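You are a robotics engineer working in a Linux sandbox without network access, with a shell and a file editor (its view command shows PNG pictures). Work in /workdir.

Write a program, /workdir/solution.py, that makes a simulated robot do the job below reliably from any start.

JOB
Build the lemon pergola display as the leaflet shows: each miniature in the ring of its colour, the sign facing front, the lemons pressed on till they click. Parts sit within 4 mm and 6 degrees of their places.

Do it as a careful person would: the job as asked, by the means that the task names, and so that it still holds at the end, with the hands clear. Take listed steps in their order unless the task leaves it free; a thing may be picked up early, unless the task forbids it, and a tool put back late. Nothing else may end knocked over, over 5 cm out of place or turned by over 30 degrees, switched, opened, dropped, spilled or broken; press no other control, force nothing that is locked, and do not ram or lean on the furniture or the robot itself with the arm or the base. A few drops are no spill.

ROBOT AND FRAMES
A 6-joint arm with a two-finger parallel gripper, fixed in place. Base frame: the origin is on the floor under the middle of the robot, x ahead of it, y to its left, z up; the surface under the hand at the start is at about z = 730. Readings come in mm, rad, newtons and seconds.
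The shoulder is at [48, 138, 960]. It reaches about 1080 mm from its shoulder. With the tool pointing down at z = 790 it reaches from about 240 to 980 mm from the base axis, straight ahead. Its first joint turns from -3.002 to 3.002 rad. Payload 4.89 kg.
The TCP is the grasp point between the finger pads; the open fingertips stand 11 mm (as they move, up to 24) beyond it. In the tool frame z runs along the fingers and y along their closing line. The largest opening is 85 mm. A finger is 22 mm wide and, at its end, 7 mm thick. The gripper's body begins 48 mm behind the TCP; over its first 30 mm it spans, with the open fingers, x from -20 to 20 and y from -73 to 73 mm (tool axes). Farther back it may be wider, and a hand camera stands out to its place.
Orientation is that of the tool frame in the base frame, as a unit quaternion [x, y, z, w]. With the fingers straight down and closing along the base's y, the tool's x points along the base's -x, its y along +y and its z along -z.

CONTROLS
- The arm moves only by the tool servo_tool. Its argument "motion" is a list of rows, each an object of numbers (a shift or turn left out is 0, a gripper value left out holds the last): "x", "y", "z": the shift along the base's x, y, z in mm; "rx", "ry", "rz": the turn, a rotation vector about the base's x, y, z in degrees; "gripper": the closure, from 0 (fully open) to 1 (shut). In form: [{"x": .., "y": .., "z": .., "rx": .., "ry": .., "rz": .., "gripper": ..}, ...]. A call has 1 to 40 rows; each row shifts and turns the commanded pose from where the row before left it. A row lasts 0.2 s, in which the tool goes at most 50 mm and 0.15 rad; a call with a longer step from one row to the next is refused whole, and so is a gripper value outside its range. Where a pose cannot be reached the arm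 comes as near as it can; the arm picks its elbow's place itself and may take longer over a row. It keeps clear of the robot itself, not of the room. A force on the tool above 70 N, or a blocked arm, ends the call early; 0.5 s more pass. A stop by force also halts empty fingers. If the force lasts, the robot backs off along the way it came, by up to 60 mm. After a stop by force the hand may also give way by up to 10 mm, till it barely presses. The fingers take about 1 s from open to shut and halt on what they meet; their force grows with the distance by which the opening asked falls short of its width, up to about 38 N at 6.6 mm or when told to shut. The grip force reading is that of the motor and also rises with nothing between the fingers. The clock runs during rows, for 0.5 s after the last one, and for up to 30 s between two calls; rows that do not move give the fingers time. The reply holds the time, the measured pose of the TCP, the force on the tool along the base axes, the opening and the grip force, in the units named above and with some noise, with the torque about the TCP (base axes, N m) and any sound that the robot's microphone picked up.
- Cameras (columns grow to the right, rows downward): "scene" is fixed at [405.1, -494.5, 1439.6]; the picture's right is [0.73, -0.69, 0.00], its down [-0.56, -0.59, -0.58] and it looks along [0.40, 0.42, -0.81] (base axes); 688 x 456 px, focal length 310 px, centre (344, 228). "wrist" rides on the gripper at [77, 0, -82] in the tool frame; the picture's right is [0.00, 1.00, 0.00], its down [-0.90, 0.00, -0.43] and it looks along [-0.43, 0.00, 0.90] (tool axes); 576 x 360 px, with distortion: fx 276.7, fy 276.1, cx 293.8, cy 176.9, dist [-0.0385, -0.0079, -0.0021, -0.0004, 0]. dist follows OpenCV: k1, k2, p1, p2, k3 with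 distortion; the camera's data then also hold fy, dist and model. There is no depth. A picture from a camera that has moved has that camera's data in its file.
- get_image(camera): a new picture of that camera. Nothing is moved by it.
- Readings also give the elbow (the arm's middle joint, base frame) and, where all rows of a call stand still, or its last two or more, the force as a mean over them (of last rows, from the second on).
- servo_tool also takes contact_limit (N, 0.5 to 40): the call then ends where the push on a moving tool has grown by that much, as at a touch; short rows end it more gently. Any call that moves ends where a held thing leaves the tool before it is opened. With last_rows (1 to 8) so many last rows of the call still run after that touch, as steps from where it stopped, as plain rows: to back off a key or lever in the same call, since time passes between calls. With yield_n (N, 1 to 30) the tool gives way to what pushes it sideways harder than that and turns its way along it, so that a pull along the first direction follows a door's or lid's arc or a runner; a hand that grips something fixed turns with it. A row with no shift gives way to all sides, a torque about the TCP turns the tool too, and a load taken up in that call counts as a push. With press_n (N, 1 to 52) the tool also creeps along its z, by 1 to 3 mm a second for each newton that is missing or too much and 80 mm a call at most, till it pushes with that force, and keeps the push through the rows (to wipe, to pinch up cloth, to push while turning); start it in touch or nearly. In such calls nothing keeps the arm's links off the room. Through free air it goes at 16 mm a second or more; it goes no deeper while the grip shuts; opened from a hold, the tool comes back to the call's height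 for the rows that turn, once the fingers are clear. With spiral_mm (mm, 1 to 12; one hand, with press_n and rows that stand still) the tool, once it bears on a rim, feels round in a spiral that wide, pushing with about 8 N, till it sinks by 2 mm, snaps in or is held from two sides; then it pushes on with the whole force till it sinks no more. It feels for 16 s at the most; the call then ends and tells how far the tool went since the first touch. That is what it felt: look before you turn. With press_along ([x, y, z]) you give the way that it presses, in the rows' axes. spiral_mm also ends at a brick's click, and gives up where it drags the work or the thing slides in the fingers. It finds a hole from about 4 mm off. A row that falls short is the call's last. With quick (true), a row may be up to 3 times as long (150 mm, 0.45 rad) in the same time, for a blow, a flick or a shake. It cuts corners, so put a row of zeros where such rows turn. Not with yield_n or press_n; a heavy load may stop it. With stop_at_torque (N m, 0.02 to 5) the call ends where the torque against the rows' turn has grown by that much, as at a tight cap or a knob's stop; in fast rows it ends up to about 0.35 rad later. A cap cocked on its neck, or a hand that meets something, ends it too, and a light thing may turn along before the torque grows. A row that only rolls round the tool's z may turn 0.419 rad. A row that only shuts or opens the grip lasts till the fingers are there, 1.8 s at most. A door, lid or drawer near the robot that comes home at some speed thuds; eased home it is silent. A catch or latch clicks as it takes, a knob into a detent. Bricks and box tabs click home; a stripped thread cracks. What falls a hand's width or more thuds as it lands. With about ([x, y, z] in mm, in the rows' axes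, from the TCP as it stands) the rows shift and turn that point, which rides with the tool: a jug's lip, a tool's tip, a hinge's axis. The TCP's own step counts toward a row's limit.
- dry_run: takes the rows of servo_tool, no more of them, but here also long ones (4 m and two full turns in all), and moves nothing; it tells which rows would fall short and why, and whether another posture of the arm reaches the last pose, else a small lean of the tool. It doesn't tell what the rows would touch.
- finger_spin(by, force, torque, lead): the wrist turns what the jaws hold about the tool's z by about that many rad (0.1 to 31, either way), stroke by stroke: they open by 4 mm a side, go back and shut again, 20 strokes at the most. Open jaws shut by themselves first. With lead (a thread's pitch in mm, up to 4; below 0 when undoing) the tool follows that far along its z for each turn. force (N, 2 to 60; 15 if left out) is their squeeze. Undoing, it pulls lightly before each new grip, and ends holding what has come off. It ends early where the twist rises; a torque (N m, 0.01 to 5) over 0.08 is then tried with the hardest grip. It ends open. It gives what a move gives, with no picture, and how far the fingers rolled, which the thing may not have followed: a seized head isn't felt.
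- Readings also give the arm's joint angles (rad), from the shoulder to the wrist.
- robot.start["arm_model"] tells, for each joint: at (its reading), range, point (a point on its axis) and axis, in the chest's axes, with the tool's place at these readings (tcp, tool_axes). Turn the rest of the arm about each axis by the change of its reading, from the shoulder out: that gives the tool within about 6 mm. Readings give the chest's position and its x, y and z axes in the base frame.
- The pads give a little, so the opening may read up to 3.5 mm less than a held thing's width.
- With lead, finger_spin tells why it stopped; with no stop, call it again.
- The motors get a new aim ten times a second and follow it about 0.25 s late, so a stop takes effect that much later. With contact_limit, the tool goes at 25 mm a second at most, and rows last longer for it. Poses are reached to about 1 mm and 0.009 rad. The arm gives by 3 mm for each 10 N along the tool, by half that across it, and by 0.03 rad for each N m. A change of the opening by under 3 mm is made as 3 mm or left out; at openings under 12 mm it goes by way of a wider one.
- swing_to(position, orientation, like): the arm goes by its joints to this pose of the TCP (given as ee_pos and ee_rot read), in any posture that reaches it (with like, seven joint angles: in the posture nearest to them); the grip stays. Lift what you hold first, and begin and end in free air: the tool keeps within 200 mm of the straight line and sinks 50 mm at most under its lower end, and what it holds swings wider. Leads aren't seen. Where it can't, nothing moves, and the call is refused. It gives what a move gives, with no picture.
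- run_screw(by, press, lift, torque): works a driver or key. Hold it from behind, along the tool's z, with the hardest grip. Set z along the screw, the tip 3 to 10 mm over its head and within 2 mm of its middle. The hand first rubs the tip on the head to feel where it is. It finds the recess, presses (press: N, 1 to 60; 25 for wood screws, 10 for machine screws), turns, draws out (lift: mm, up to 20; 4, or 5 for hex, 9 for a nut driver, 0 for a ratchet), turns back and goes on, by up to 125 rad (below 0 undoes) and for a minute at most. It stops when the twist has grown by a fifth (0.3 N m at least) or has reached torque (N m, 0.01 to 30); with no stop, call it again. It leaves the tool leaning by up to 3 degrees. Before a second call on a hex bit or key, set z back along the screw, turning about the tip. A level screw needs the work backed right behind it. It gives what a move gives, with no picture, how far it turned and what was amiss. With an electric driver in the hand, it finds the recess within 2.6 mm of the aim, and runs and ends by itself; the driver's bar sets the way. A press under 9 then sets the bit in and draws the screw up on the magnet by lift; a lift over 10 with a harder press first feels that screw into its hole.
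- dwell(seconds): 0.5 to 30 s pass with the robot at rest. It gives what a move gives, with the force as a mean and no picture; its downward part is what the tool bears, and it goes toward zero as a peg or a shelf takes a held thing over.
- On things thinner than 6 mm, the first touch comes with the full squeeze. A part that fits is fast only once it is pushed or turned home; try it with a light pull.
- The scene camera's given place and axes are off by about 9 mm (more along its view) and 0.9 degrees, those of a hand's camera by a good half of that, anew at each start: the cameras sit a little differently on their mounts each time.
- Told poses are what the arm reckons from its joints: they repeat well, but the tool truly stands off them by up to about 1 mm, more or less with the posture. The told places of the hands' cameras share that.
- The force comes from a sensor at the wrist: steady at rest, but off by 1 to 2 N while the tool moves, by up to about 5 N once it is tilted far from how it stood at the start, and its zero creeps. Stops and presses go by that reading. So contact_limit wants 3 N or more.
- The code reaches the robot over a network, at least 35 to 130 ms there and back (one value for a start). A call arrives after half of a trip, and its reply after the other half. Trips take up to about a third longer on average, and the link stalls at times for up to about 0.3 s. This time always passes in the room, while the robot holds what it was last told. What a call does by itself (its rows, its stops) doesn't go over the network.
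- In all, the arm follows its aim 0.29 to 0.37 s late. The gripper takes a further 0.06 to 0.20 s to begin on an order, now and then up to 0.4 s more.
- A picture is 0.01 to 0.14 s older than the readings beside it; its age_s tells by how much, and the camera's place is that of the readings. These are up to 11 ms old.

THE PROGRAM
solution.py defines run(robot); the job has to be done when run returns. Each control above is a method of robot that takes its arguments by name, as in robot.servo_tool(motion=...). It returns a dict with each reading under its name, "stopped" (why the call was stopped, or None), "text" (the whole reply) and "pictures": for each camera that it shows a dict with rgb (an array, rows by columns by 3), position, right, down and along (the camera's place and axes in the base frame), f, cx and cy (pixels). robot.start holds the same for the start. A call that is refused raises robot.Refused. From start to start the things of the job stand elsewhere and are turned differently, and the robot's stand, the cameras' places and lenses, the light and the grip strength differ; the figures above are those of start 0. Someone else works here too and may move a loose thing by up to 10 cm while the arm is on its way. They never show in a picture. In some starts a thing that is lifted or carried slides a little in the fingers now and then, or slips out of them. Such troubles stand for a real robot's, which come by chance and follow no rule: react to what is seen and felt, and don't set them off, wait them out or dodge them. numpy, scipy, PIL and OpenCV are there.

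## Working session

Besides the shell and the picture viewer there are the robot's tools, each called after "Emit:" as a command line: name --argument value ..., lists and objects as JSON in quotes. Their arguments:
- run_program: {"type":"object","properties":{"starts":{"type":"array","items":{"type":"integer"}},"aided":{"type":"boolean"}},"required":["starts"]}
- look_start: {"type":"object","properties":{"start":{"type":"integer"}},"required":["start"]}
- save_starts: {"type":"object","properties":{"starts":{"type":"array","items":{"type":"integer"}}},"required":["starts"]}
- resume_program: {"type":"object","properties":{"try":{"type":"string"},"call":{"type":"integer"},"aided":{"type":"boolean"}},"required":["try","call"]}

Start 0 reads:
t: 0.0
ee_pos: [532.4, 174.5, 1066.5]
ee_rot: [-0.001, 1.0, 0.0, 0.0]
force: [0.0, 0.0, 0.0]
wrist_torque: [0.0, 0.0, 0.0]
gripper_width: 85.2
grip_force: 0.0
joint angles: [0.084, 0.003, 0.0, 1.765, 1.766, 1.571, 0.084]
elbow: [61.1, 7.0, 1385.1]
chest position: [-0.0, -0.0, 960.1]
chest axes: [[1.0, 0.0, 0.0], [0.0, 1.0, 0.0], [0.0, 0.0, 1.0]]
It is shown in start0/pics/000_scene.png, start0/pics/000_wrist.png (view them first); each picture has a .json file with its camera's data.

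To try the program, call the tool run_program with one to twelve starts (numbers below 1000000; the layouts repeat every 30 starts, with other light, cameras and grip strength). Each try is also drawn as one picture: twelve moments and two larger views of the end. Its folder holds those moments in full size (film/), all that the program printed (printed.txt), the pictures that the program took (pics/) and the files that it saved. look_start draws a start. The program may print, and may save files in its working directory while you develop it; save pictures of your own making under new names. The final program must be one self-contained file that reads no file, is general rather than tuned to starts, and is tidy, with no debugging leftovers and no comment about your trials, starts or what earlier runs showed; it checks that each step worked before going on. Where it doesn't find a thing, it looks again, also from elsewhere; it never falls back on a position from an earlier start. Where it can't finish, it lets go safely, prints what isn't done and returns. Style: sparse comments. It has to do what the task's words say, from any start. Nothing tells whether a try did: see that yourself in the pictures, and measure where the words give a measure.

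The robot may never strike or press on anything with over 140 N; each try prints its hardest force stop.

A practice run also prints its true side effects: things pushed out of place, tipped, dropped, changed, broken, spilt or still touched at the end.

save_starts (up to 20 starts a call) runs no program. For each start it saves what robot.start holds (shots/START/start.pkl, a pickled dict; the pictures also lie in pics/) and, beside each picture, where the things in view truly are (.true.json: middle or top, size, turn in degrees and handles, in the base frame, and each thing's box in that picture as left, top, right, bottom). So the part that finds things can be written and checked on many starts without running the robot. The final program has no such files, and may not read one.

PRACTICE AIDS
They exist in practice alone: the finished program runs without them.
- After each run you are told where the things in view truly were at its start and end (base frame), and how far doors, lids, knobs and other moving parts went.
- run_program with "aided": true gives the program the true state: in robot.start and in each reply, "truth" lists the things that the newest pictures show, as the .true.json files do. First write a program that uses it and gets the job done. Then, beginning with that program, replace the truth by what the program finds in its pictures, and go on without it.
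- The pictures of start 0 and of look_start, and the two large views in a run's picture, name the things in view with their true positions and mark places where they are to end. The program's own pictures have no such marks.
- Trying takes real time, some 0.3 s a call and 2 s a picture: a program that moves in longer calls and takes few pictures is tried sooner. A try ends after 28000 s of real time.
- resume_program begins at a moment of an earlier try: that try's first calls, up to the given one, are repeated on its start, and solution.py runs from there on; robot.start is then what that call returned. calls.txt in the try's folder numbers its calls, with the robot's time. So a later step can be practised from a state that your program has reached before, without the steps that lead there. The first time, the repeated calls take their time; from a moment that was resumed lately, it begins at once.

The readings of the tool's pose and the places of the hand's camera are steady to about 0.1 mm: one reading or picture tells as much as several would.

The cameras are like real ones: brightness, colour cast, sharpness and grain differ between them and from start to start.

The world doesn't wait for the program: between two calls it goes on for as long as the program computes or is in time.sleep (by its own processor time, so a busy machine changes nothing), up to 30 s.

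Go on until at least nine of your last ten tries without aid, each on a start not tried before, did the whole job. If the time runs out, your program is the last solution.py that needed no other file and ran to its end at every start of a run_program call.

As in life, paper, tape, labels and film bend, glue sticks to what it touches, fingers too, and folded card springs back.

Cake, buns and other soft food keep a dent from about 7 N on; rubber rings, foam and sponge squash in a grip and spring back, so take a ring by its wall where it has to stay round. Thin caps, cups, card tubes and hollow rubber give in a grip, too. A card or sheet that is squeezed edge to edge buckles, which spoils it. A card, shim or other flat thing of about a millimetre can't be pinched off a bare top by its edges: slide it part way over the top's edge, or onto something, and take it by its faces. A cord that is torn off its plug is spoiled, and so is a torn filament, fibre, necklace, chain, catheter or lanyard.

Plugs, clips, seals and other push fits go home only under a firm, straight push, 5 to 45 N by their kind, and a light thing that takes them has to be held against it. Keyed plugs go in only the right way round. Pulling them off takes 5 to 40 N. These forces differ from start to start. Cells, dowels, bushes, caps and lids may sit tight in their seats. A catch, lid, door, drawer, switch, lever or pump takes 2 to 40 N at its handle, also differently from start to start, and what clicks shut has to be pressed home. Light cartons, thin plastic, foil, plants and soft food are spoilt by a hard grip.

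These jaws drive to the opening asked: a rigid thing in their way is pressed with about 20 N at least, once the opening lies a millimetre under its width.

```bash
cd /workdir; ls -laR . | head -50; cat start0/pics/*.json; nproc; python3 --version; pip list 2>/dev/null | head -80
```

```text
.:
total 16
drwxr-xr-x  4 agent agent 4096 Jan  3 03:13 .
drwxr-xr-x 22 root  root  4096 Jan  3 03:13 ..
drwxr-xr-x  2 agent agent 4096 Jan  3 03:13 pics
drwxr-xr-x  3 agent agent 4096 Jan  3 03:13 start0

./pics:
total 8
drwxr-xr-x 2 agent agent 4096 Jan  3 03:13 .
drwxr-xr-x 4 agent agent 4096 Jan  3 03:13 ..

./start0:
total 12
drwxr-xr-x 3 agent agent 4096 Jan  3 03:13 .
drwxr-xr-x 4 agent agent 4096 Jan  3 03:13 ..
drwxr-xr-x 2 agent agent 4096 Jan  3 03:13 pics

./start0/pics:
total 808
drwxr-xr-x 2 agent agent   4096 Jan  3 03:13 .
drwxr-xr-x 3 agent agent   4096 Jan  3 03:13 ..
-rw-r--r-- 1 agent agent    197 Jan  1  1970 000_scene.json
-rw-r--r-- 1 agent agent 465302 Jan  1  1970 000_scene.png
-rw-r--r-- 1 agent agent    274 Jan  1  1970 000_wrist.json
-rw-r--r-- 1 agent agent 343493 Jan  1  1970 000_wrist.png
{"position": [405.1, -494.5, 1439.6], "right": [0.7285, -0.6851, 0.0], "down": [-0.5573, -0.5926, -0.5816], "along": [0.3984, 0.4237, -0.8135], "f": 310.5, "cx": 344.0, "cy": 228.0, "age_s": 0.074}{"position": [455.6, 173.5, 1147.9], "right": [-0.0017, 1.0, 0.0015], "down": [0.9027, 0.0009, 0.4302], "along": [0.4302, 0.0021, -0.9027], "f": 276.7, "cx": 293.8, "cy": 176.9, "fy": 276.1, "dist": [-0.0385, -0.0079, -0.0021, -0.0004, 0], "model": "radial", "age_s": 0.032}2
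Python 3.13.15
```

View /workdir/start0/pics/000_scene.png

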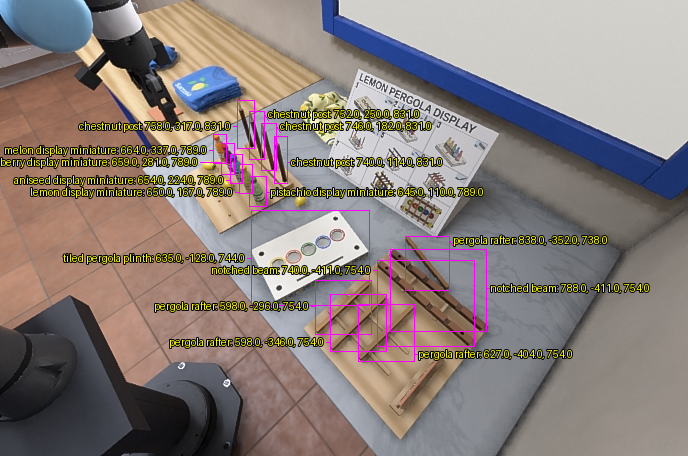

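View /workdir/start0/pics/000_wrist.png

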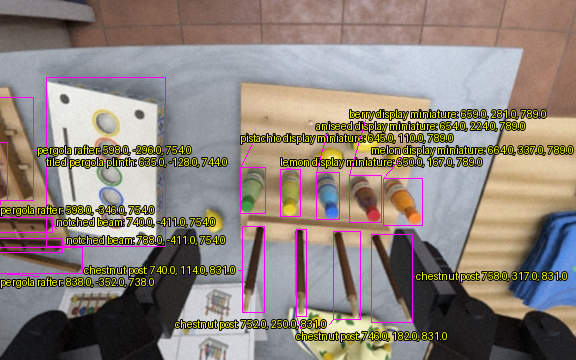

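Emit:
save_starts --starts '[0,1,2,3,4,5,6,7,8,9]'

```text
shots/0: start.pkl, pics/000_scene.true.json, pics/000_wrist.true.json
shots/1: start.pkl, pics/000_scene.true.json, pics/000_wrist.true.json
shots/2: start.pkl, pics/000_scene.true.json, pics/000_wrist.true.json
shots/3: start.pkl, pics/000_scene.true.json, pics/000_wrist.true.json
shots/4: start.pkl, pics/000_scene.true.json, pics/000_wrist.true.json
shots/5: start.pkl, pics/000_scene.true.json, pics/000_wrist.true.json
shots/6: start.pkl, pics/000_scene.true.json, pics/000_wrist.true.json
shots/7: start.pkl, pics/000_scene.true.json, pics/000_wrist.true.json
shots/8: start.pkl, pics/000_scene.true.json, pics/000_wrist.true.json
shots/9: start.pkl, pics/000_scene.true.json, pics/000_wrist.true.json
```

Emit:
look_start --start 1

```text
t: 0.0
ee_pos: [603.4, -115.6, 1077.7]
ee_rot: [0.0, 1.0, 0.0, 0.0]
force: [0.0, 0.0, 0.0]
wrist_torque: [0.0, 0.0, 0.0]
gripper_width: 85.1
grip_force: 0.0
joint angles: [-0.454, 0.122, 0.0, 1.607, 1.73, 1.571, -0.454]
elbow: [110.2, -16.0, 1382.0]
chest position: [0.0, 0.1, 959.9]
chest axes: [[1.0, 0.0004, 0.0], [-0.0004, 1.0, 0.0], [0.0, 0.0, 1.0]]
pictures: runs/002_start1/pics/000_scene.png, runs/002_start1/pics/000_wrist.png
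```

```bash
cd /workdir; cat shots/0/pics/000_scene.true.json; echo; cat shots/0/pics/000_wrist.true.json | head -30; python3 -c "
import pickle
d=pickle.load(open('shots/0/start.pkl','rb'))
for k,v in d.items():
    if k=='pictures':
        for c,p in v.items(): print(c,{a:(b if a!='rgb' else b.shape) for a,b in p.items()})
    else: print(k,v)
"; python3 -c "import cv2,scipy,numpy,PIL;print(cv2.__version__,scipy.__version__,numpy.__version__,PIL.__version__)"; python3 -c "import matplotlib"; free -g
```

```text
{"time_s": 0.0, "things": [{"name": "tiled pergola plinth", "centre": [635.0, -128.0, 744.0], "size": [260.0, 160.0, 28.0], "yaw": -13.0, "tilt": 0, "foot_top_z": [730.0, 758.0], "box": [251, 210, 369, 305]}, {"name": "chestnut post", "centre": [758.0, 317.0, 831.0], "size": [14.0, 14.0, 186.0], "yaw": -95.0, "tilt": 0, "foot_top_z": [738.0, 924.0], "box": [237, 100, 254, 148]}, {"name": "chestnut post", "centre": [752.0, 250.0, 831.0], "size": [14.0, 14.0, 186.0], "yaw": -95.0, "tilt": 0, "foot_top_z": [738.0, 924.0], "box": [249, 111, 264, 159]}, {"name": "chestnut post", "centre": [746.0, 182.0, 831.0], "size": [14.0, 14.0, 186.0], "yaw": -95.0, "tilt": 0, "foot_top_z": [738.0, 924.0], "box": [261, 123, 276, 170]}, {"name": "chestnut post", "centre": [740.0, 114.0, 831.0], "size": [14.0, 14.0, 186.0], "yaw": -95.0, "tilt": 0, "foot_top_z": [738.0, 924.0], "box": [274, 136, 287, 183]}, {"name": "notched beam", "centre": [788.0, -411.0, 754.0], "size": [270.0, 16.0, 16.0], "yaw": -90.0, "tilt": 0, "foot_top_z": [746.0, 762.0], "box": [390, 249, 486, 331]}, {"name": "notched beam", "centre": [740.0, -411.0, 754.0], "size": [270.0, 16.0, 16.0], "yaw": -90.0, "tilt": 0, "foot_top_z": [746.0, 762.0], "box": [377, 260, 474, 346]}, {"name": "pergola rafter", "centre":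 [598.0, -296.0, 754.0], "size": [10.0, 170.0, 16.0], "yaw": -90.0, "tilt": 0, "foot_top_z": [746.0, 762.0], "box": [315, 280, 371, 334]}, {"name": "pergola rafter", "centre": [598.0, -346.0, 754.0], "size": [10.0, 170.0, 16.0], "yaw": -90.0, "tilt": 0, "foot_top_z": [746.0, 762.0], "box": [330, 294, 386, 351]}, {"name": "pergola rafter", "centre": [627.0, -404.0, 754.0], "size": [10.0, 170.0, 16.0], "yaw": -91.0, "tilt": 0, "foot_top_z": [746.0, 762.0], "box": [358, 304, 414, 361]}, {"name": "pergola rafter", "centre": [838.0, -352.0, 738.0], "size": [10.0, 170.0, 16.0], "yaw": 166.0, "tilt": 0, "foot_top_z": [730.0, 746.0], "box": [405, 236, 449, 290]}, {"name": "lemon display miniature", "centre": [650.0, 167.0, 789.0], "size": [30.0, 30.0, 102.0], "yaw": -82.0, "tilt": 0, "foot_top_z": [738.0, 840.0], "box": [239, 164, 252, 193]}, {"name": "melon display miniature", "centre": [664.0, 337.0, 789.0], "size": [30.0, 30.0, 102.0], "yaw": -115.0, "tilt": 0, "foot_top_z": [738.0, 840.0], "box": [213, 134, 226, 163]}, {"name": "pistachio display miniature", "centre": [645.0, 110.0, 789.0], "size": [30.0, 30.0, 102.0], "yaw": -71.0, "tilt": 0, "foot_top_z": [738.0, 840.0], "box": [249, 176, 266, 206]}, {"name": "aniseed display miniature", "centre": [654.0, 224.0, 789.0], "size": [30.0, 30.0, 102.0], "yaw": -93.0, "tilt": 0, "foot_top_z": [738.0, 840.0], "box": [230, 154, 242, 183]}, {"name": "berry display miniature", "centre": [659.0, 281.0, 789.0], "size": [30.0, 30.0, 102.0], "yaw": -104.0, "tilt": 0, "foot_top_z": [738.0, 840.0], "box": [221, 143, 234, 174]}]}
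{"time_s": 0.0, "things": [{"name": "tiled pergola plinth", "centre": [635.0, -128.0, 744.0], "size": [260.0, 160.0, 28.0], "yaw": -13.0, "tilt": 0, "foot_top_z": [730.0, 758.0], "box": [46, 77, 165, 246]}, {"name": "chestnut post", "centre": [758.0, 317.0, 831.0], "size": [14.0, 14.0, 186.0], "yaw": -95.0, "tilt": 0, "foot_top_z": [738.0, 924.0], "box": [371, 234, 412, 322]}, {"name": "chestnut post", "centre": [752.0, 250.0, 831.0], "size": [14.0, 14.0, 186.0], "yaw": -95.0, "tilt": 0, "foot_top_z": [738.0, 924.0], "box": [333, 231, 360, 319]}, {"name": "chestnut post", "centre": [746.0, 182.0, 831.0], "size": [14.0, 14.0, 186.0], "yaw": -95.0, "tilt": 0, "foot_top_z": [738.0, 924.0], "box": [296, 229, 306, 316]}, {"name": "chestnut post", "centre": [740.0, 114.0, 831.0], "size": [14.0, 14.0, 186.0], "yaw": -95.0, "tilt": 0, "foot_top_z": [738.0, 924.0], "box": [242, 226, 264, 312]}, {"name": "notched beam", "centre": [788.0, -411.0, 754.0], "size": [270.0, 16.0, 16.0], "yaw": -90.0, "tilt": 0, "foot_top_z": [746.0, 762.0], "box": [-15, 238, 62, 252]}, {"name": "notched beam", "centre": [740.0, -411.0, 754.0], "size": [270.0, 16.0, 16.0], "yaw": -90.0, "tilt": 0, "foot_top_z": [746.0, 762.0], "box": [-16, 217, 52, 232]}, {"name": "pergola rafter", "centre": [598.0, -296.0, 754.0], "size": [10.0, 170.0, 16.0], "yaw": -90.0, "tilt": 0, "foot_top_z": [746.0, 762.0], "box": [-17, 97, 33, 200]}, {"name": "pergola rafter", "centre": [598.0, -346.0, 754.0], "size": [10.0, 170.0, 16.0], "yaw": -90.0, "tilt": 0, "foot_top_z": [746.0, 762.0], "box": [-17, 142, 7, 200]}, {"name": "pergola rafter", "centre": [627.0, -404.0, 754.0], "size": [10.0, 170.0, 16.0], "yaw": -91.0, "tilt": 0, "foot_top_z": [746.0, 762.0]}, {"name": "pergola rafter", "centre": [838.0, -352.0, 738.0], "size":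 [10.0, 170.0, 16.0], "yaw": 166.0, "tilt": 0, "foot_top_z": [730.0, 746.0], "box": [-4, 247, 82, 273]}, {"name": "lemon display miniature", "centre": [650.0, 167.0, 789.0], "size": [30.0, 30.0, 102.0], "yaw": -82.0, "tilt": 0, "foot_top_z": [738.0, 840.0], "box": [280, 169, 300, 216]}, {"name": "melon display miniature", "centre": [664.0, 337.0, 789.0], "size": [30.0, 30.0, 102.0], "yaw": -115.0, "tilt": 0, "foot_top_z": [738.0, 840.0], "box": [383, 178, 422, 225]}, {"name": "pistachio display miniature", "centre": [645.0, 110.0, 789.0], "size": [30.0, 30.0, 102.0], "yaw": -71.0, "tilt": 0, "foot_top_z": [738.0, 840.0], "box": [240, 167, 265, 213]}, {"name": "aniseed display miniature", "centre": [654.0, 224.0, 789.0], "size": [30.0, 30.0, 102.0], "yaw": -93.0, "tilt": 0, "foot_top_z": [738.0, 840.0], "box": [316, 172, 339, 219]}, {"name": "berry display miniature", "centre": [659.0, 281.0, 789.0], "size": [30.0, 30.0, 102.0], "yaw": -104.0, "tilt": 0, "foot_top_z": [738.0, 840.0], "box": [349, 175, 381, 222]}]}stopped None
text t: 0.0
ee_pos: [532.4, 174.5, 1066.5]
ee_rot: [-0.001, 1.0, 0.0, 0.0]
force: [0.0, 0.0, 0.0]
wrist_torque: [0.0, 0.0, 0.0]
gripper_width: 85.2
grip_force: 0.0
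joint angles: [0.084, 0.003, 0.0, 1.765, 1.766, 1.571, 0.084]
elbow: [61.1, 7.0, 1385.1]
chest position: [-0.0, -0.0, 960.1]
chest axes: [[1.0, 0.0, 0.0], [0.0, 1.0, 0.0], [0.0, 0.0, 1.0]]
t 0.0
ee_pos [532.4, 174.5, 1066.5]
ee_rot [-0.001, 1.0, 0.0, 0.0]
force [0.0, 0.0, 0.0]
wrist_torque [0.0, 0.0, 0.0]
gripper_width 85.2
grip_force 0.0
joint angles [0.084, 0.003, 0.0, 1.765, 1.766, 1.571, 0.084]
elbow [61.1, 7.0, 1385.1]
chest position [-0.0, -0.0, 960.1]
chest axes [[1.0, 0.0, 0.0], [0.0, 1.0, 0.0], [0.0, 0.0, 1.0]]
scene {'position': array([ 405.1, -494.5, 1439.6]), 'right': array([ 0.7285, -0.6851,  0.    ]), 'down': array([-0.5573, -0.5926, -0.5816]), 'along': array([ 0.3984,  0.4237, -0.8135]), 'f': 310.5, 'cx': 344.0, 'cy': 228.0, 'age_s': 0.074, 'rgb': (456, 688, 3)}
wrist {'position': array([ 455.6,  173.5, 1147.9]), 'right': array([-0.0017,  1.    ,  0.0015]), 'down': array([9.027e-01, 9.000e-04, 4.302e-01]), 'along': array([ 0.4302,  0.0021, -0.9027]), 'f': 276.7, 'cx': 293.8, 'cy': 176.9, 'fy': 276.1, 'dist': array([-0.0385, -0.0079, -0.0021, -0.0004,  0.    ]), 'model': 'radial', 'age_s': 0.032, 'rgb': (360, 576, 3)}
arm_model {'at': [0.08447, 0.00279, 0.0, 1.76418, 1.7661, 1.5708, 0.08325], 'range': [[-2.96706, 2.96706], [-1.65806, 1.95477], [0.0, 0.0], [0.03491, 2.86234], [-1.15192, 4.76475], [-2.96706, 2.96706], [-3.05433, 3.05433]], 'point': [[60.0, 0.0, 0.0], [48.4, 137.5, 0.0], [48.4, 137.5, 0.0], [60.6, 7.1, 425.0], [443.7, 39.5, 348.6], [433.0, 166.1, 348.6], [532.6, 174.5, 248.5]], 'axis': [[0.0, 0.0, 1.0], [-0.0843, 0.9964, 0.0], [0.0, 0.0, 0.0], [-0.0843, 0.9964, 0.0], [0.0843, -0.9964, 0.0], [-0.9964, -0.0843, 0.0008], [-0.0008, -0.0001, -1.0]], 'slides': [False, False, False, False, False, False, False], 'tcp': [532.4, 174.5, 106.4], 'tool_axes':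 [[-1.0, -0.0012, 0.0008], [-0.0012, 1.0, -0.0001], [-0.0008, -0.0001, -1.0]]}
4.12.0 1.16.1 2.3.5 12.3.0
               total        used        free      shared  buff/cache   available
Mem:               3           0           3           0           0           3
Swap:              0           0           0Traceback (most recent call last):
  File "<string>", line 1, in <module>
    import matplotlib
ModuleNotFoundError: No module named 'matplotlib'
```

View /workdir/runs/002_start1/pics/000_scene.png

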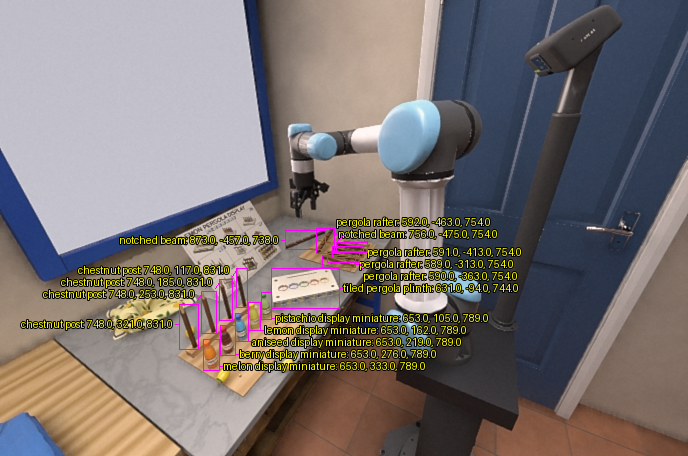

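```bash
cd /workdir; mkdir -p tmp; cat > tools.py <<'E'
import pickle,cv2,numpy as np,json,glob
def load(s): return pickle.load(open(f'/workdir/shots/{s}/start.pkl','rb'))
def montage(ims,cols,path,scale=1):
    h=max(i.shape[0] for i in ims);w=max(i.shape[1] for i in ims)
    rows=(len(ims)+cols-1)//cols
    M=np.zeros((rows*h,cols*w,3),np.uint8)
    for k,i in enumerate(ims):
        M[(k//cols)*h:(k//cols)*h+i.shape[0],(k%cols)*w:(k%cols)*w+i.shape[1]]=i
    if scale!=1: M=cv2.resize(M,None,fx=scale,fy=scale,interpolation=cv2.INTER_CUBIC if scale>1 else cv2.INTER_AREA)
    cv2.imwrite(path,M[:,:,::-1])
E
python3 -c "
from tools import *
montage([load(s)['pictures']['scene']['rgb'] for s in range(6)],2,'tmp/a.png')
montage([load(s)['pictures']['wrist']['rgb'] for s in range(9)],3,'tmp/b.png')
montage([load(0)['pictures']['scene']['rgb'][50:445,180:520]],1,'tmp/c.png',3)
"
```

```text
(no output)
```

View /workdir/tmp/a.png

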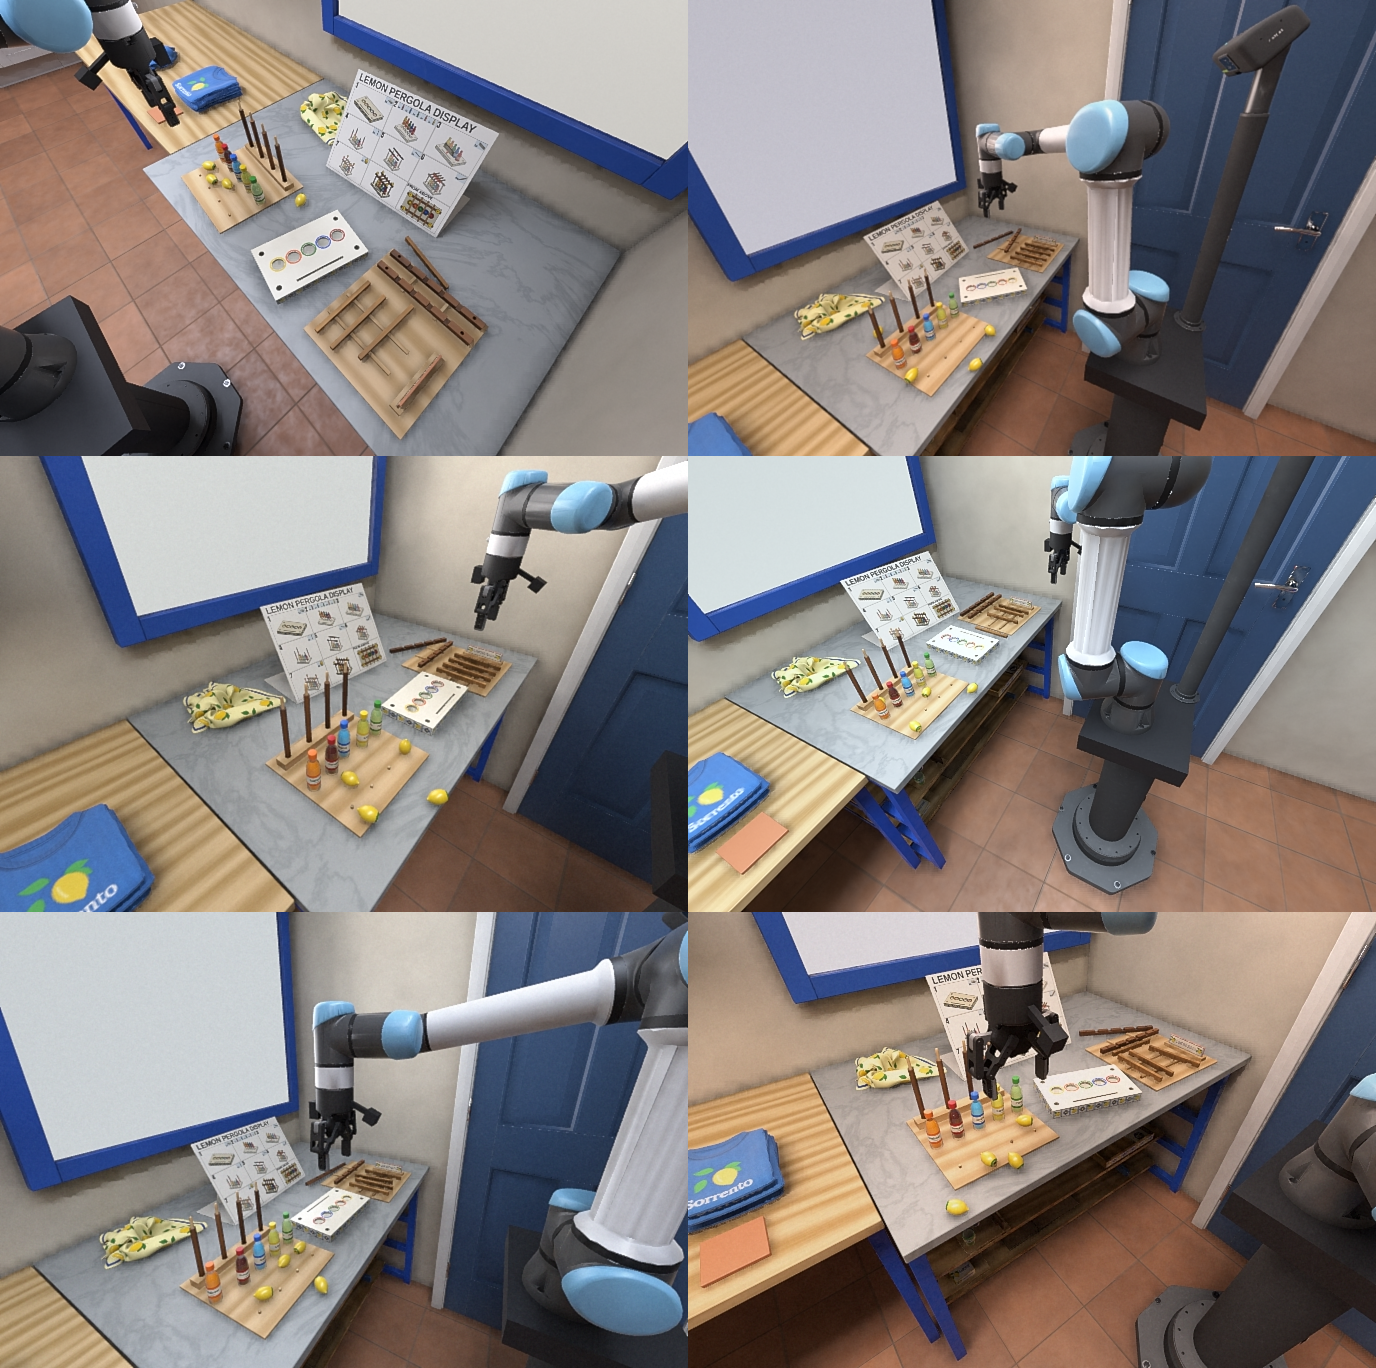

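View /workdir/tmp/b.png

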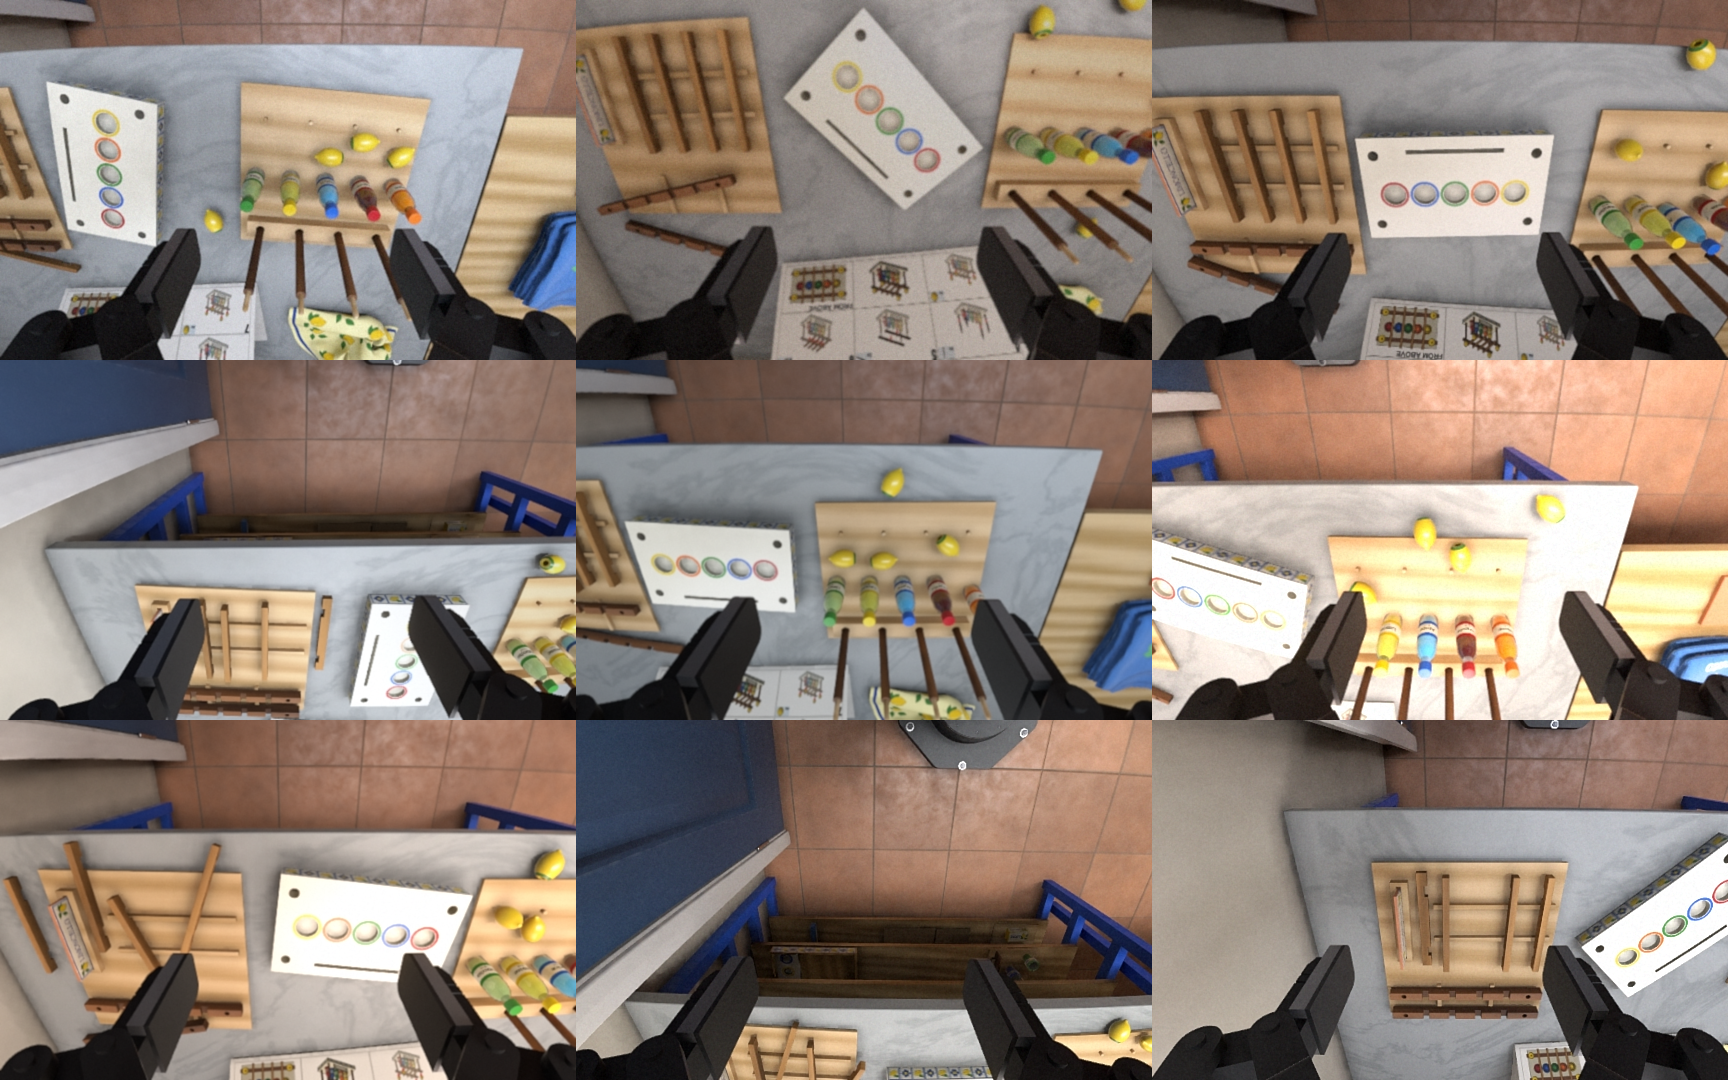

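View /workdir/tmp/c.png

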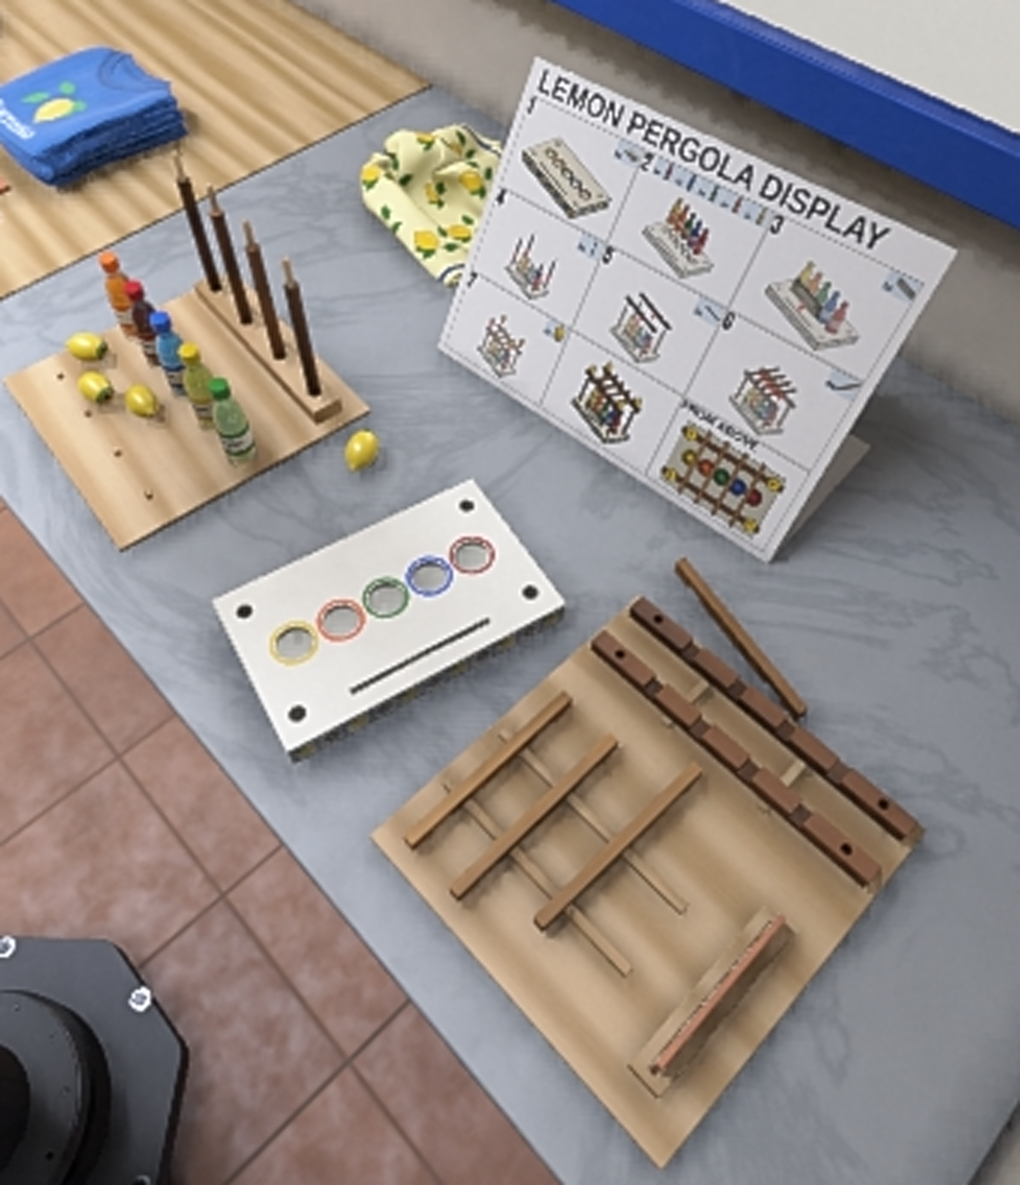

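```bash
cd /workdir; python3 -c "
from tools import *
for s in range(10):
    d=load(s); print('---',s,d['ee_pos'],d['ee_rot'],d['chest position'],np.round(d['pictures']['scene']['position']), d['pictures']['wrist']['rgb'].shape, d['pictures']['wrist']['f'], d['pictures']['wrist']['position']-np.array(d['ee_pos']),d['pictures']['wrist']['along'])
    seen=set()
    for c in ('scene','wrist'):
        for t in json.load(open(f'shots/{s}/pics/000_{c}.true.json'))['things']:
            k=(t['name'],tuple(t['centre']))
            if k in seen: continue
            seen.add(k)
            if 'miniature' in t['name'] and 'lemon d' not in t['name']: continue
            if s>2 and 'post' in t['name']: continue
            print('  ',t['name'],t['centre'],t['size'] if s==0 or 'sign' in t['name'] else '',t['yaw'],t['tilt'],{a:b for a,b in t.items() if a not in('name','centre','size','yaw','tilt','box','foot_top_z')})
"
```

```text
--- 0 [532.4, 174.5, 1066.5] [-0.001, 1.0, 0.0, 0.0] [-0.0, -0.0, 960.1] [ 405. -494. 1440.] (360, 576, 3) 276.7 [-76.8  -1.   81.4] [ 0.4302  0.0021 -0.9027]
   tiled pergola plinth [635.0, -128.0, 744.0] [260.0, 160.0, 28.0] -13.0 0 {}
   chestnut post [758.0, 317.0, 831.0] [14.0, 14.0, 186.0] -95.0 0 {}
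   chestnut post [752.0, 250.0, 831.0] [14.0, 14.0, 186.0] -95.0 0 {}
   chestnut post [746.0, 182.0, 831.0] [14.0, 14.0, 186.0] -95.0 0 {}
   chestnut post [740.0, 114.0, 831.0] [14.0, 14.0, 186.0] -95.0 0 {}
   notched beam [788.0, -411.0, 754.0] [270.0, 16.0, 16.0] -90.0 0 {}
   notched beam [740.0, -411.0, 754.0] [270.0, 16.0, 16.0] -90.0 0 {}
   pergola rafter [598.0, -296.0, 754.0] [10.0, 170.0, 16.0] -90.0 0 {}
   pergola rafter [598.0, -346.0, 754.0] [10.0, 170.0, 16.0] -90.0 0 {}
   pergola rafter [627.0, -404.0, 754.0] [10.0, 170.0, 16.0] -91.0 0 {}
   pergola rafter [838.0, -352.0, 738.0] [10.0, 170.0, 16.0] 166.0 0 {}
   lemon display miniature [650.0, 167.0, 789.0] [30.0, 30.0, 102.0] -82.0 0 {}
--- 1 [603.4, -115.6, 1077.7] [0.0, 1.0, 0.0, 0.0] [0.0, 0.1, 959.9] [  55.  640. 1444.] (360, 576, 3) 276.7 [-77.   -1.   81.3] [ 4.304e-01  3.000e-04 -9.026e-01]
   tiled pergola plinth [631.0, -94.0, 744.0]  44.0 0 {}
   chestnut post [748.0, 321.0, 831.0]  -90.0 0 {}
   chestnut post [748.0, 253.0, 831.0]  -90.0 0 {}
   chestnut post [748.0, 185.0, 831.0]  -90.0 0 {}
   chestnut post [748.0, 117.0, 831.0]  -90.0 0 {}
   notched beam [873.0, -457.0, 738.0]  71.0 0 {}
   notched beam [756.0, -475.0, 754.0]  104.0 0 {}
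   pergola rafter [589.0, -313.0, 754.0]  -89.0 0 {}
   pergola rafter [590.0, -363.0, 754.0]  -89.0 0 {}
   pergola rafter [591.0, -413.0, 754.0]  -89.0 0 {}
   pergola rafter [592.0, -463.0, 754.0]  -89.0 0 {}
   lemon display miniature [653.0, 162.0, 789.0]  -77.0 0 {}
--- 2 [587.7, -131.8, 1018.2] [-0.001, 1.0, 0.0, 0.0] [0.1, -0.1, 960.0] [ 407.  642. 1283.] (360, 576, 3) 276.7 [-77.3  -1.   81.4] [ 4.304e-01  9.000e-04 -9.026e-01]
   tiled pergola plinth [692.0, -116.0, 744.0]  -89.0 0 {}
   chestnut post [820.0, 324.0, 831.0]  -90.0 0 {}
   chestnut post [820.0, 256.0, 831.0]  -90.0 0 {}
   chestnut post [820.0, 188.0, 831.0]  -90.0 0 {}
   chestnut post [820.0, 120.0, 831.0]  -90.0 0 {}
   notched beam [901.0, -457.0, 744.0]  -117.0 5 {}
   notched beam [803.0, -415.0, 754.0]  -90.0 0 {}
   pergola rafter [662.0, -299.0, 754.0]  -90.0 0 {}
   pergola rafter [662.0, -349.0, 754.0]  -90.0 0 {}
   pergola rafter [662.0, -399.0, 754.0]  -90.0 0 {}
   pergola rafter [661.0, -449.0, 754.0]  -90.0 0 {}
   lemon display miniature [725.0, 165.0, 789.0]  -77.0 0 {}
--- 3 [430.9, -353.7, 1022.4] [0.0, 1.0, 0.0, 0.0] [-0.0, -0.1, 960.0] [  54.  641. 1442.] (360, 576, 3) 276.7 [-77.2  -0.9  81.2] [ 4.309e-01  9.000e-04 -9.024e-01]
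   tiled pergola plinth [769.0, -160.0, 744.0]  -2.0 0 {}
   notched beam [908.0, -482.0, 754.0]  -93.0 0 {}
   notched beam [860.0, -479.0, 754.0]  -93.0 0 {}
   pergola rafter [723.0, -306.0, 735.0]  -93.0 90 {}
   pergola rafter [722.0, -407.0, 754.0]  -93.0 0 {}
   pergola rafter [726.0, -473.0, 754.0]  -94.0 0 {}
   pergola rafter [716.0, -506.0, 754.0]  -93.0 0 {}
   lemon display miniature [753.0, 112.0, 789.0]  -77.0 0 {}
--- 4 [523.7, 155.7, 1069.6] [0.0, 1.0, 0.0, 0.0] [-0.0, -0.0, 960.1] [ 226.  639. 1286.] (360, 576, 3) 276.7 [-77.1  -0.8  81.3] [ 0.4298 -0.0019 -0.9029]
   tiled pergola plinth [695.0, -100.0, 744.0]  87.0 0 {}
   notched beam [886.0, -362.0, 741.0]  82.0 32 {}
   notched beam [790.0, -411.0, 754.0]  -90.0 0 {}
   pergola rafter [648.0, -296.0, 754.0]  -90.0 0 {}
   pergola rafter [648.0, -346.0, 754.0]  -90.0 0 {}
   pergola rafter [667.0, -389.0, 754.0]  96.0 0 {}
   pergola rafter [648.0, -446.0, 754.0]  -90.0 0 {}
   lemon display miniature [727.0, 157.0, 789.0]  -76.0 0 {}
--- 5 [435.4, 403.9, 999.5] [0.0, 1.0, 0.0, 0.0] [-0.0, -0.1, 959.9] [  58.  644. 1281.] (360, 576, 3) 276.7 [-77.1  -0.9  81.4] [ 0.4311  0.0014 -0.9023]
   tiled pergola plinth [622.0, 49.0, 744.0]  -109.0 0 {}
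   notched beam [838.0, -307.0, 744.0]  57.0 4 {}
   notched beam [739.0, -271.0, 754.0]  -92.0 0 {}
   pergola rafter [601.0, -150.0, 754.0]  -92.0 0 {}
   pergola rafter [599.0, -200.0, 754.0]  -92.0 0 {}
   pergola rafter [583.0, -292.0, 754.0]  99.0 0 {}
   pergola rafter [713.0, -248.0, 746.0]  -3.0 0 {}
   lemon display miniature [666.0, 313.0, 789.0]  -78.0 0 {}
--- 6 [496.0, -139.0, 1010.7] [-0.001, 1.0, 0.0, 0.0] [-0.0, 0.1, 960.0] [ 225.  643. 1441.] (360, 576, 3) 276.7 [-77.3  -1.2  81.3] [ 4.308e-01  5.000e-04 -9.024e-01]
   tiled pergola plinth [640.0, -38.0, 744.0]  83.0 0 {}
   notched beam [866.0, -425.0, 747.0]  -74.0 4 {}
   notched beam [791.0, -364.0, 754.0]  -91.0 0 {}
   pergola rafter [590.0, -272.0, 751.0]  69.0 7 {}
   pergola rafter [642.0, -553.0, 738.0]  90.0 0 {}
   pergola rafter [663.0, -369.0, 754.0]  105.0 0 {}
   pergola rafter [590.0, -434.0, 746.0]  -91.0 0 {}
   lemon display miniature [706.0, 208.0, 789.0]  -77.0 0 {}
--- 7 [304.3, -310.9, 992.0] [-0.001, 1.0, 0.0, -0.001] [0.1, 0.0, 960.0] [ 225.  494. 1440.] (360, 576, 3) 276.7 [-77.2  -1.1  81.6] [ 4.303e-01 -7.000e-04 -9.027e-01]
   tiled pergola plinth [830.0, -143.0, 744.0]  -89.0 0 {}
   notched beam [997.0, -494.0, 738.0]  -88.0 0 {}
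   notched beam [880.0, -483.0, 754.0]  -92.0 0 {}
   pergola rafter [780.0, -348.0, 754.0]  69.0 5 {}
   pergola rafter [741.0, -413.0, 754.0]  -92.0 0 {}
   pergola rafter [702.0, -459.0, 754.0]  72.0 7 {}
   pergola rafter [737.0, -513.0, 754.0]  -92.0 0 {}
   lemon display miniature [803.0, 112.0, 789.0]  -77.0 0 {}
--- 8 [420.3, -362.8, 1037.1] [0.0, 1.0, 0.0, 0.0] [0.0, -0.1, 960.0] [ 228.  644. 1282.] (360, 576, 3) 276.7 [-77.1  -1.3  81.3] [ 4.302e-01  7.000e-04 -9.027e-01]
   tiled pergola plinth [573.0, 1.0, 744.0]  135.0 0 {}
   notched beam [761.0, -331.0, 754.0]  -90.0 0 {}
   notched beam [713.0, -331.0, 754.0]  -90.0 0 {}
   pergola rafter [571.0, -216.0, 754.0]  -90.0 0 {}
   pergola rafter [571.0, -266.0, 754.0]  -90.0 0 {}
   pergola rafter [569.0, -401.0, 743.0]  -89.0 90 {}
   pergola rafter [572.0, -366.0, 754.0]  -90.0 0 {}
   lemon display miniature [587.0, 273.0, 789.0]  -80.0 0 {}
--- 9 [550.3, -261.6, 1023.8] [0.0, 1.0, 0.0, 0.0] [0.1, -0.1, 960.0] [ 224.  640. 1283.] (360, 576, 3) 276.7 [-77.1  -0.9  81.4] [ 0.4299  0.001  -0.9028]
   tiled pergola plinth [683.0, -33.0, 744.0]  -13.0 0 {}
   notched beam [898.0, -309.0, 738.0]  89.0 0 {}
   notched beam [795.0, -379.0, 754.0]  -93.0 0 {}
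   pergola rafter [658.0, -257.0, 754.0]  -93.0 0 {}
   pergola rafter [623.0, -301.0, 754.0]  -96.0 0 {}
   pergola rafter [653.0, -357.0, 754.0]  -93.0 0 {}
   pergola rafter [651.0, -407.0, 754.0]  -93.0 0 {}
   lemon display miniature [716.0, 210.0, 789.0]  -76.0 0 {}
```

```bash
cd /workdir; cat > solution.py <<'E'
import numpy as np, pickle, time
from scipy.spatial.transform import Rotation as Rot

def down(yaw=0,pitch=0):
    return Rot.from_euler('z',yaw,degrees=True)*Rot.from_euler('y',-pitch,degrees=True)*Rot.from_quat([0,1,0,0])

def run(robot):
    st={'r':robot.start}
    shots=[]
    def go(p,R,grip=None):
        r=st['r']; p0=np.array(r['ee_pos']); R0=Rot.from_quat(r['ee_rot'])
        d=np.array(p,float)-p0; rv=(R*R0.inv()).as_rotvec()
        n=int(max(1,np.ceil(np.linalg.norm(d)/45),np.ceil(np.linalg.norm(rv)/0.14)))
        row=dict(zip(('x','y','z','rx','ry','rz'),map(float,np.r_[d/n,np.degrees(rv)/n])))
        if grip is not None: row['gripper']=grip
        t=time.time()
        st['r']=r=robot.servo_tool(motion=[row]*n)
        print('go',np.round(p,1),r['t'],r['ee_pos'],r['ee_rot'],r['stopped'],list(r['pictures']),time.time()-t)
    def snap():
        r=robot.get_image(camera='wrist'); st['r']=r if 'ee_pos' in r else st['r']
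        shots.append(r); print(r['text'])
    go([532,0,1066],down()); print(st['r']['text'])
    snap()
    go([700,-100,1000],down(0,25)); snap()
    go([790,-100,930],down(0,30)); snap()
    go([830,-40,900],down(0,30)); snap()
    go([830,-160,900],down(0,30)); snap()
    go([830,-100,840],down(0,30)); snap()
    go([700,-100,950],down(0,0)); snap()
    go([635,-128,880],down(0,0)); snap()
    go([635,-128,880],down(0,-25)); snap()
    go([700,-400,880],down(0,0)); snap()
    go([760,-400,820],down(0,0)); snap()
    go([600,-400,850],down(0,0)); snap()
    go([600,-480,830],down(-90,0)); snap()
    go([600,-400,1000],down(0,0));
    go([560,220,1000],down(0,0)); snap()
    go([560,220,860],down(0,0)); snap()
    go([590,270,800],down(0,10)); snap()
    go([590,220,980],down(0,0));
    go([680,220,960],down(0,10)); snap()
    pickle.dump(shots,open('shots.pkl','wb'))
E
```

```text
(no output)
```

Emit:
run_program --starts '[0]' --aided true

```text
start 0: the program ran to its end; ended at 37 s after 36 calls; force stops 0; side effects: none; picture: runs/003_start0/film.png
truly, at the start (base frame, mm): tiled pergola plinth middle [635.0, -128.0, 744.0], turned -13.0 degrees; chestnut post middle [758.0, 317.0, 831.0], turned -95.0 degrees; chestnut post middle [752.0, 250.0, 831.0], turned -95.0 degrees; chestnut post middle [746.0, 182.0, 831.0], turned -95.0 degrees; chestnut post middle [740.0, 114.0, 831.0], turned -95.0 degrees; notched beam middle [788.0, -411.0, 754.0], turned -90.0 degrees; notched beam middle [740.0, -411.0, 754.0], turned -90.0 degrees; pergola rafter middle [598.0, -296.0, 754.0], turned -90.0 degrees; pergola rafter middle [598.0, -346.0, 754.0], turned -90.0 degrees; pergola rafter middle [627.0, -404.0, 754.0], turned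 -91.0 degrees; pergola rafter middle [838.0, -352.0, 738.0], turned 166.0 degrees; lemon display miniature middle [650.0, 167.0, 789.0], turned -82.0 degrees; melon display miniature middle [664.0, 337.0, 789.0], turned -115.0 degrees; pistachio display miniature middle [645.0, 110.0, 789.0], turned -71.0 degrees; aniseed display miniature middle [654.0, 224.0, 789.0], turned -93.0 degrees; berry display miniature middle [659.0, 281.0, 789.0], turned -104.0 degrees
truly, at the end (base frame, mm): tiled pergola plinth middle [635.0, -128.0, 744.0], turned -13.0 degrees; chestnut post middle [758.0, 317.0, 831.0], turned -95.0 degrees; chestnut post middle [752.0, 250.0, 831.0], turned -95.0 degrees; chestnut post middle [746.0, 182.0, 831.0], turned -95.0 degrees; chestnut post middle [740.0, 114.0, 831.0], turned -95.0 degrees; notched beam middle [788.0, -411.0, 754.0], turned -90.0 degrees; notched beam middle [740.0, -411.0, 754.0], turned -90.0 degrees; pergola rafter middle [598.0, -296.0, 754.0], turned -90.0 degrees; pergola rafter middle [598.0, -346.0, 754.0], turned -90.0 degrees; pergola rafter middle [627.0, -404.0, 754.0], turned -91.0 degrees; pergola rafter middle [838.0, -352.0, 738.0], turned 166.0 degrees; lemon display miniature middle [650.0, 167.0, 789.0], turned -82.0 degrees; melon display miniature middle [664.0, 337.0, 789.0], turned -115.0 degrees; pistachio display miniature middle [645.0, 110.0, 789.0], turned -71.0 degrees; aniseed display miniature middle [654.0, 224.0, 789.0], turned -93.0 degrees; berry display miniature middle [659.0, 281.0, 789.0], turned -104.0 degrees
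go [ 532    0 1066] 1.6 [532.1, -0.3, 1066.3] [-0.001, 1.0, 0.001, 0.0] None [] 0.793792724609375
t: 1.6
ee_pos: [532.1, -0.3, 1066.3]
ee_rot: [-0.001, 1.0, 0.001, 0.0]
force: [0.0, 0.6, 0.2]
wrist_torque: [-0.08, 0.01, 0.01]
gripper_width: 85.2
grip_force: 0.1
joint angles: [-0.29, -0.075, 0.0, 1.84, 1.763, 1.569, -0.29]
elbow: [30.9, 16.0, 1384.0]
joints allow a turn about the tool's z of: [3.316, -2.618]
chest position: [-0.0, -0.0, 960.1]
chest axes: [[1.0, -0.0001, 0.0], [0.0001, 1.0, 0.0], [0.0, 0.0, 1.0]]
taken
go [ 700 -100 1000] 3.5 [699.8, -99.3, 1000.1] [0.002, 0.976, -0.001, 0.216] None [] 0.8669352531433105
taken
go [ 790 -100  930] 5.0 [790.3, -99.9, 929.1] [-0.002, 0.967, 0.0, 0.255] None [] 0.6651756763458252
taken
go [830 -40 900] 6.3 [830.4, -39.7, 900.9] [0.003, 0.965, -0.001, 0.263] None [] 0.5504817962646484
taken
go [ 830 -160  900] 7.8 [829.5, -160.5, 899.0] [0.0, 0.965, 0.003, 0.261] None [] 0.6342136859893799
taken
go [ 830 -100  840] 9.1 [830.5, -100.2, 840.0] [0.0, 0.966, -0.002, 0.258] None [] 0.5376050472259521
taken
go [ 700 -100  950] 10.7 [699.5, -99.0, 950.6] [-0.002, 1.0, 0.0, 0.002] None [] 0.6862163543701172
taken
go [ 635 -128  880] 12.2 [635.2, -128.4, 879.5] [0.003, 1.0, 0.001, -0.005] None [] 0.5873293876647949
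taken
go [ 635 -128  880] 13.9 [635.2, -128.4, 880.5] [0.0, 0.976, 0.001, -0.216] None [] 0.6895401477813721
taken
go [ 700 -400  880] 16.2 [699.9, -400.6, 879.5] [-0.003, 1.0, 0.0, 0.0] None [] 0.9286065101623535
taken
go [ 760 -400  820] 17.5 [760.6, -399.2, 820.0] [0.002, 1.0, -0.001, -0.001] None [] 0.5964088439941406
taken
go [ 600 -400  850] 19.1 [598.9, -399.9, 849.9] [0.002, 1.0, -0.002, 0.003] None [] 0.6939706802368164
taken
go [ 600 -480  830] 22.4 [600.6, -479.9, 829.0] [0.706, 0.708, 0.002, -0.001] None [] 1.3686680793762207
taken
go [ 600 -400 1000] 25.7 [599.7, -399.9, 999.8] [-0.003, 1.0, 0.002, 0.002] None [] 1.3223366737365723
go [ 560  220 1000] 30.1 [560.7, 219.9, 999.7] [0.0, 1.0, -0.003, -0.001] None [] 1.9141273498535156
taken
go [560 220 860] 32.6 [559.8, 219.9, 860.4] [0.0, 1.0, 0.0, 0.0] None [] 1.1018345355987549
taken
go [590 270 800] 33.9 [589.7, 269.8, 799.7] [0.0, 0.996, 0.001, 0.085] None [] 0.5164480209350586
taken
go [590 220 980] 35.9 [590.2, 219.7, 980.4] [-0.001, 1.0, 0.003, 0.003] None [] 0.9864907264709473
go [680 220 960] 37.3 [680.2, 220.4, 959.8] [0.004, 0.997, -0.003, 0.082] None [] 0.8223755359649658
taken
```

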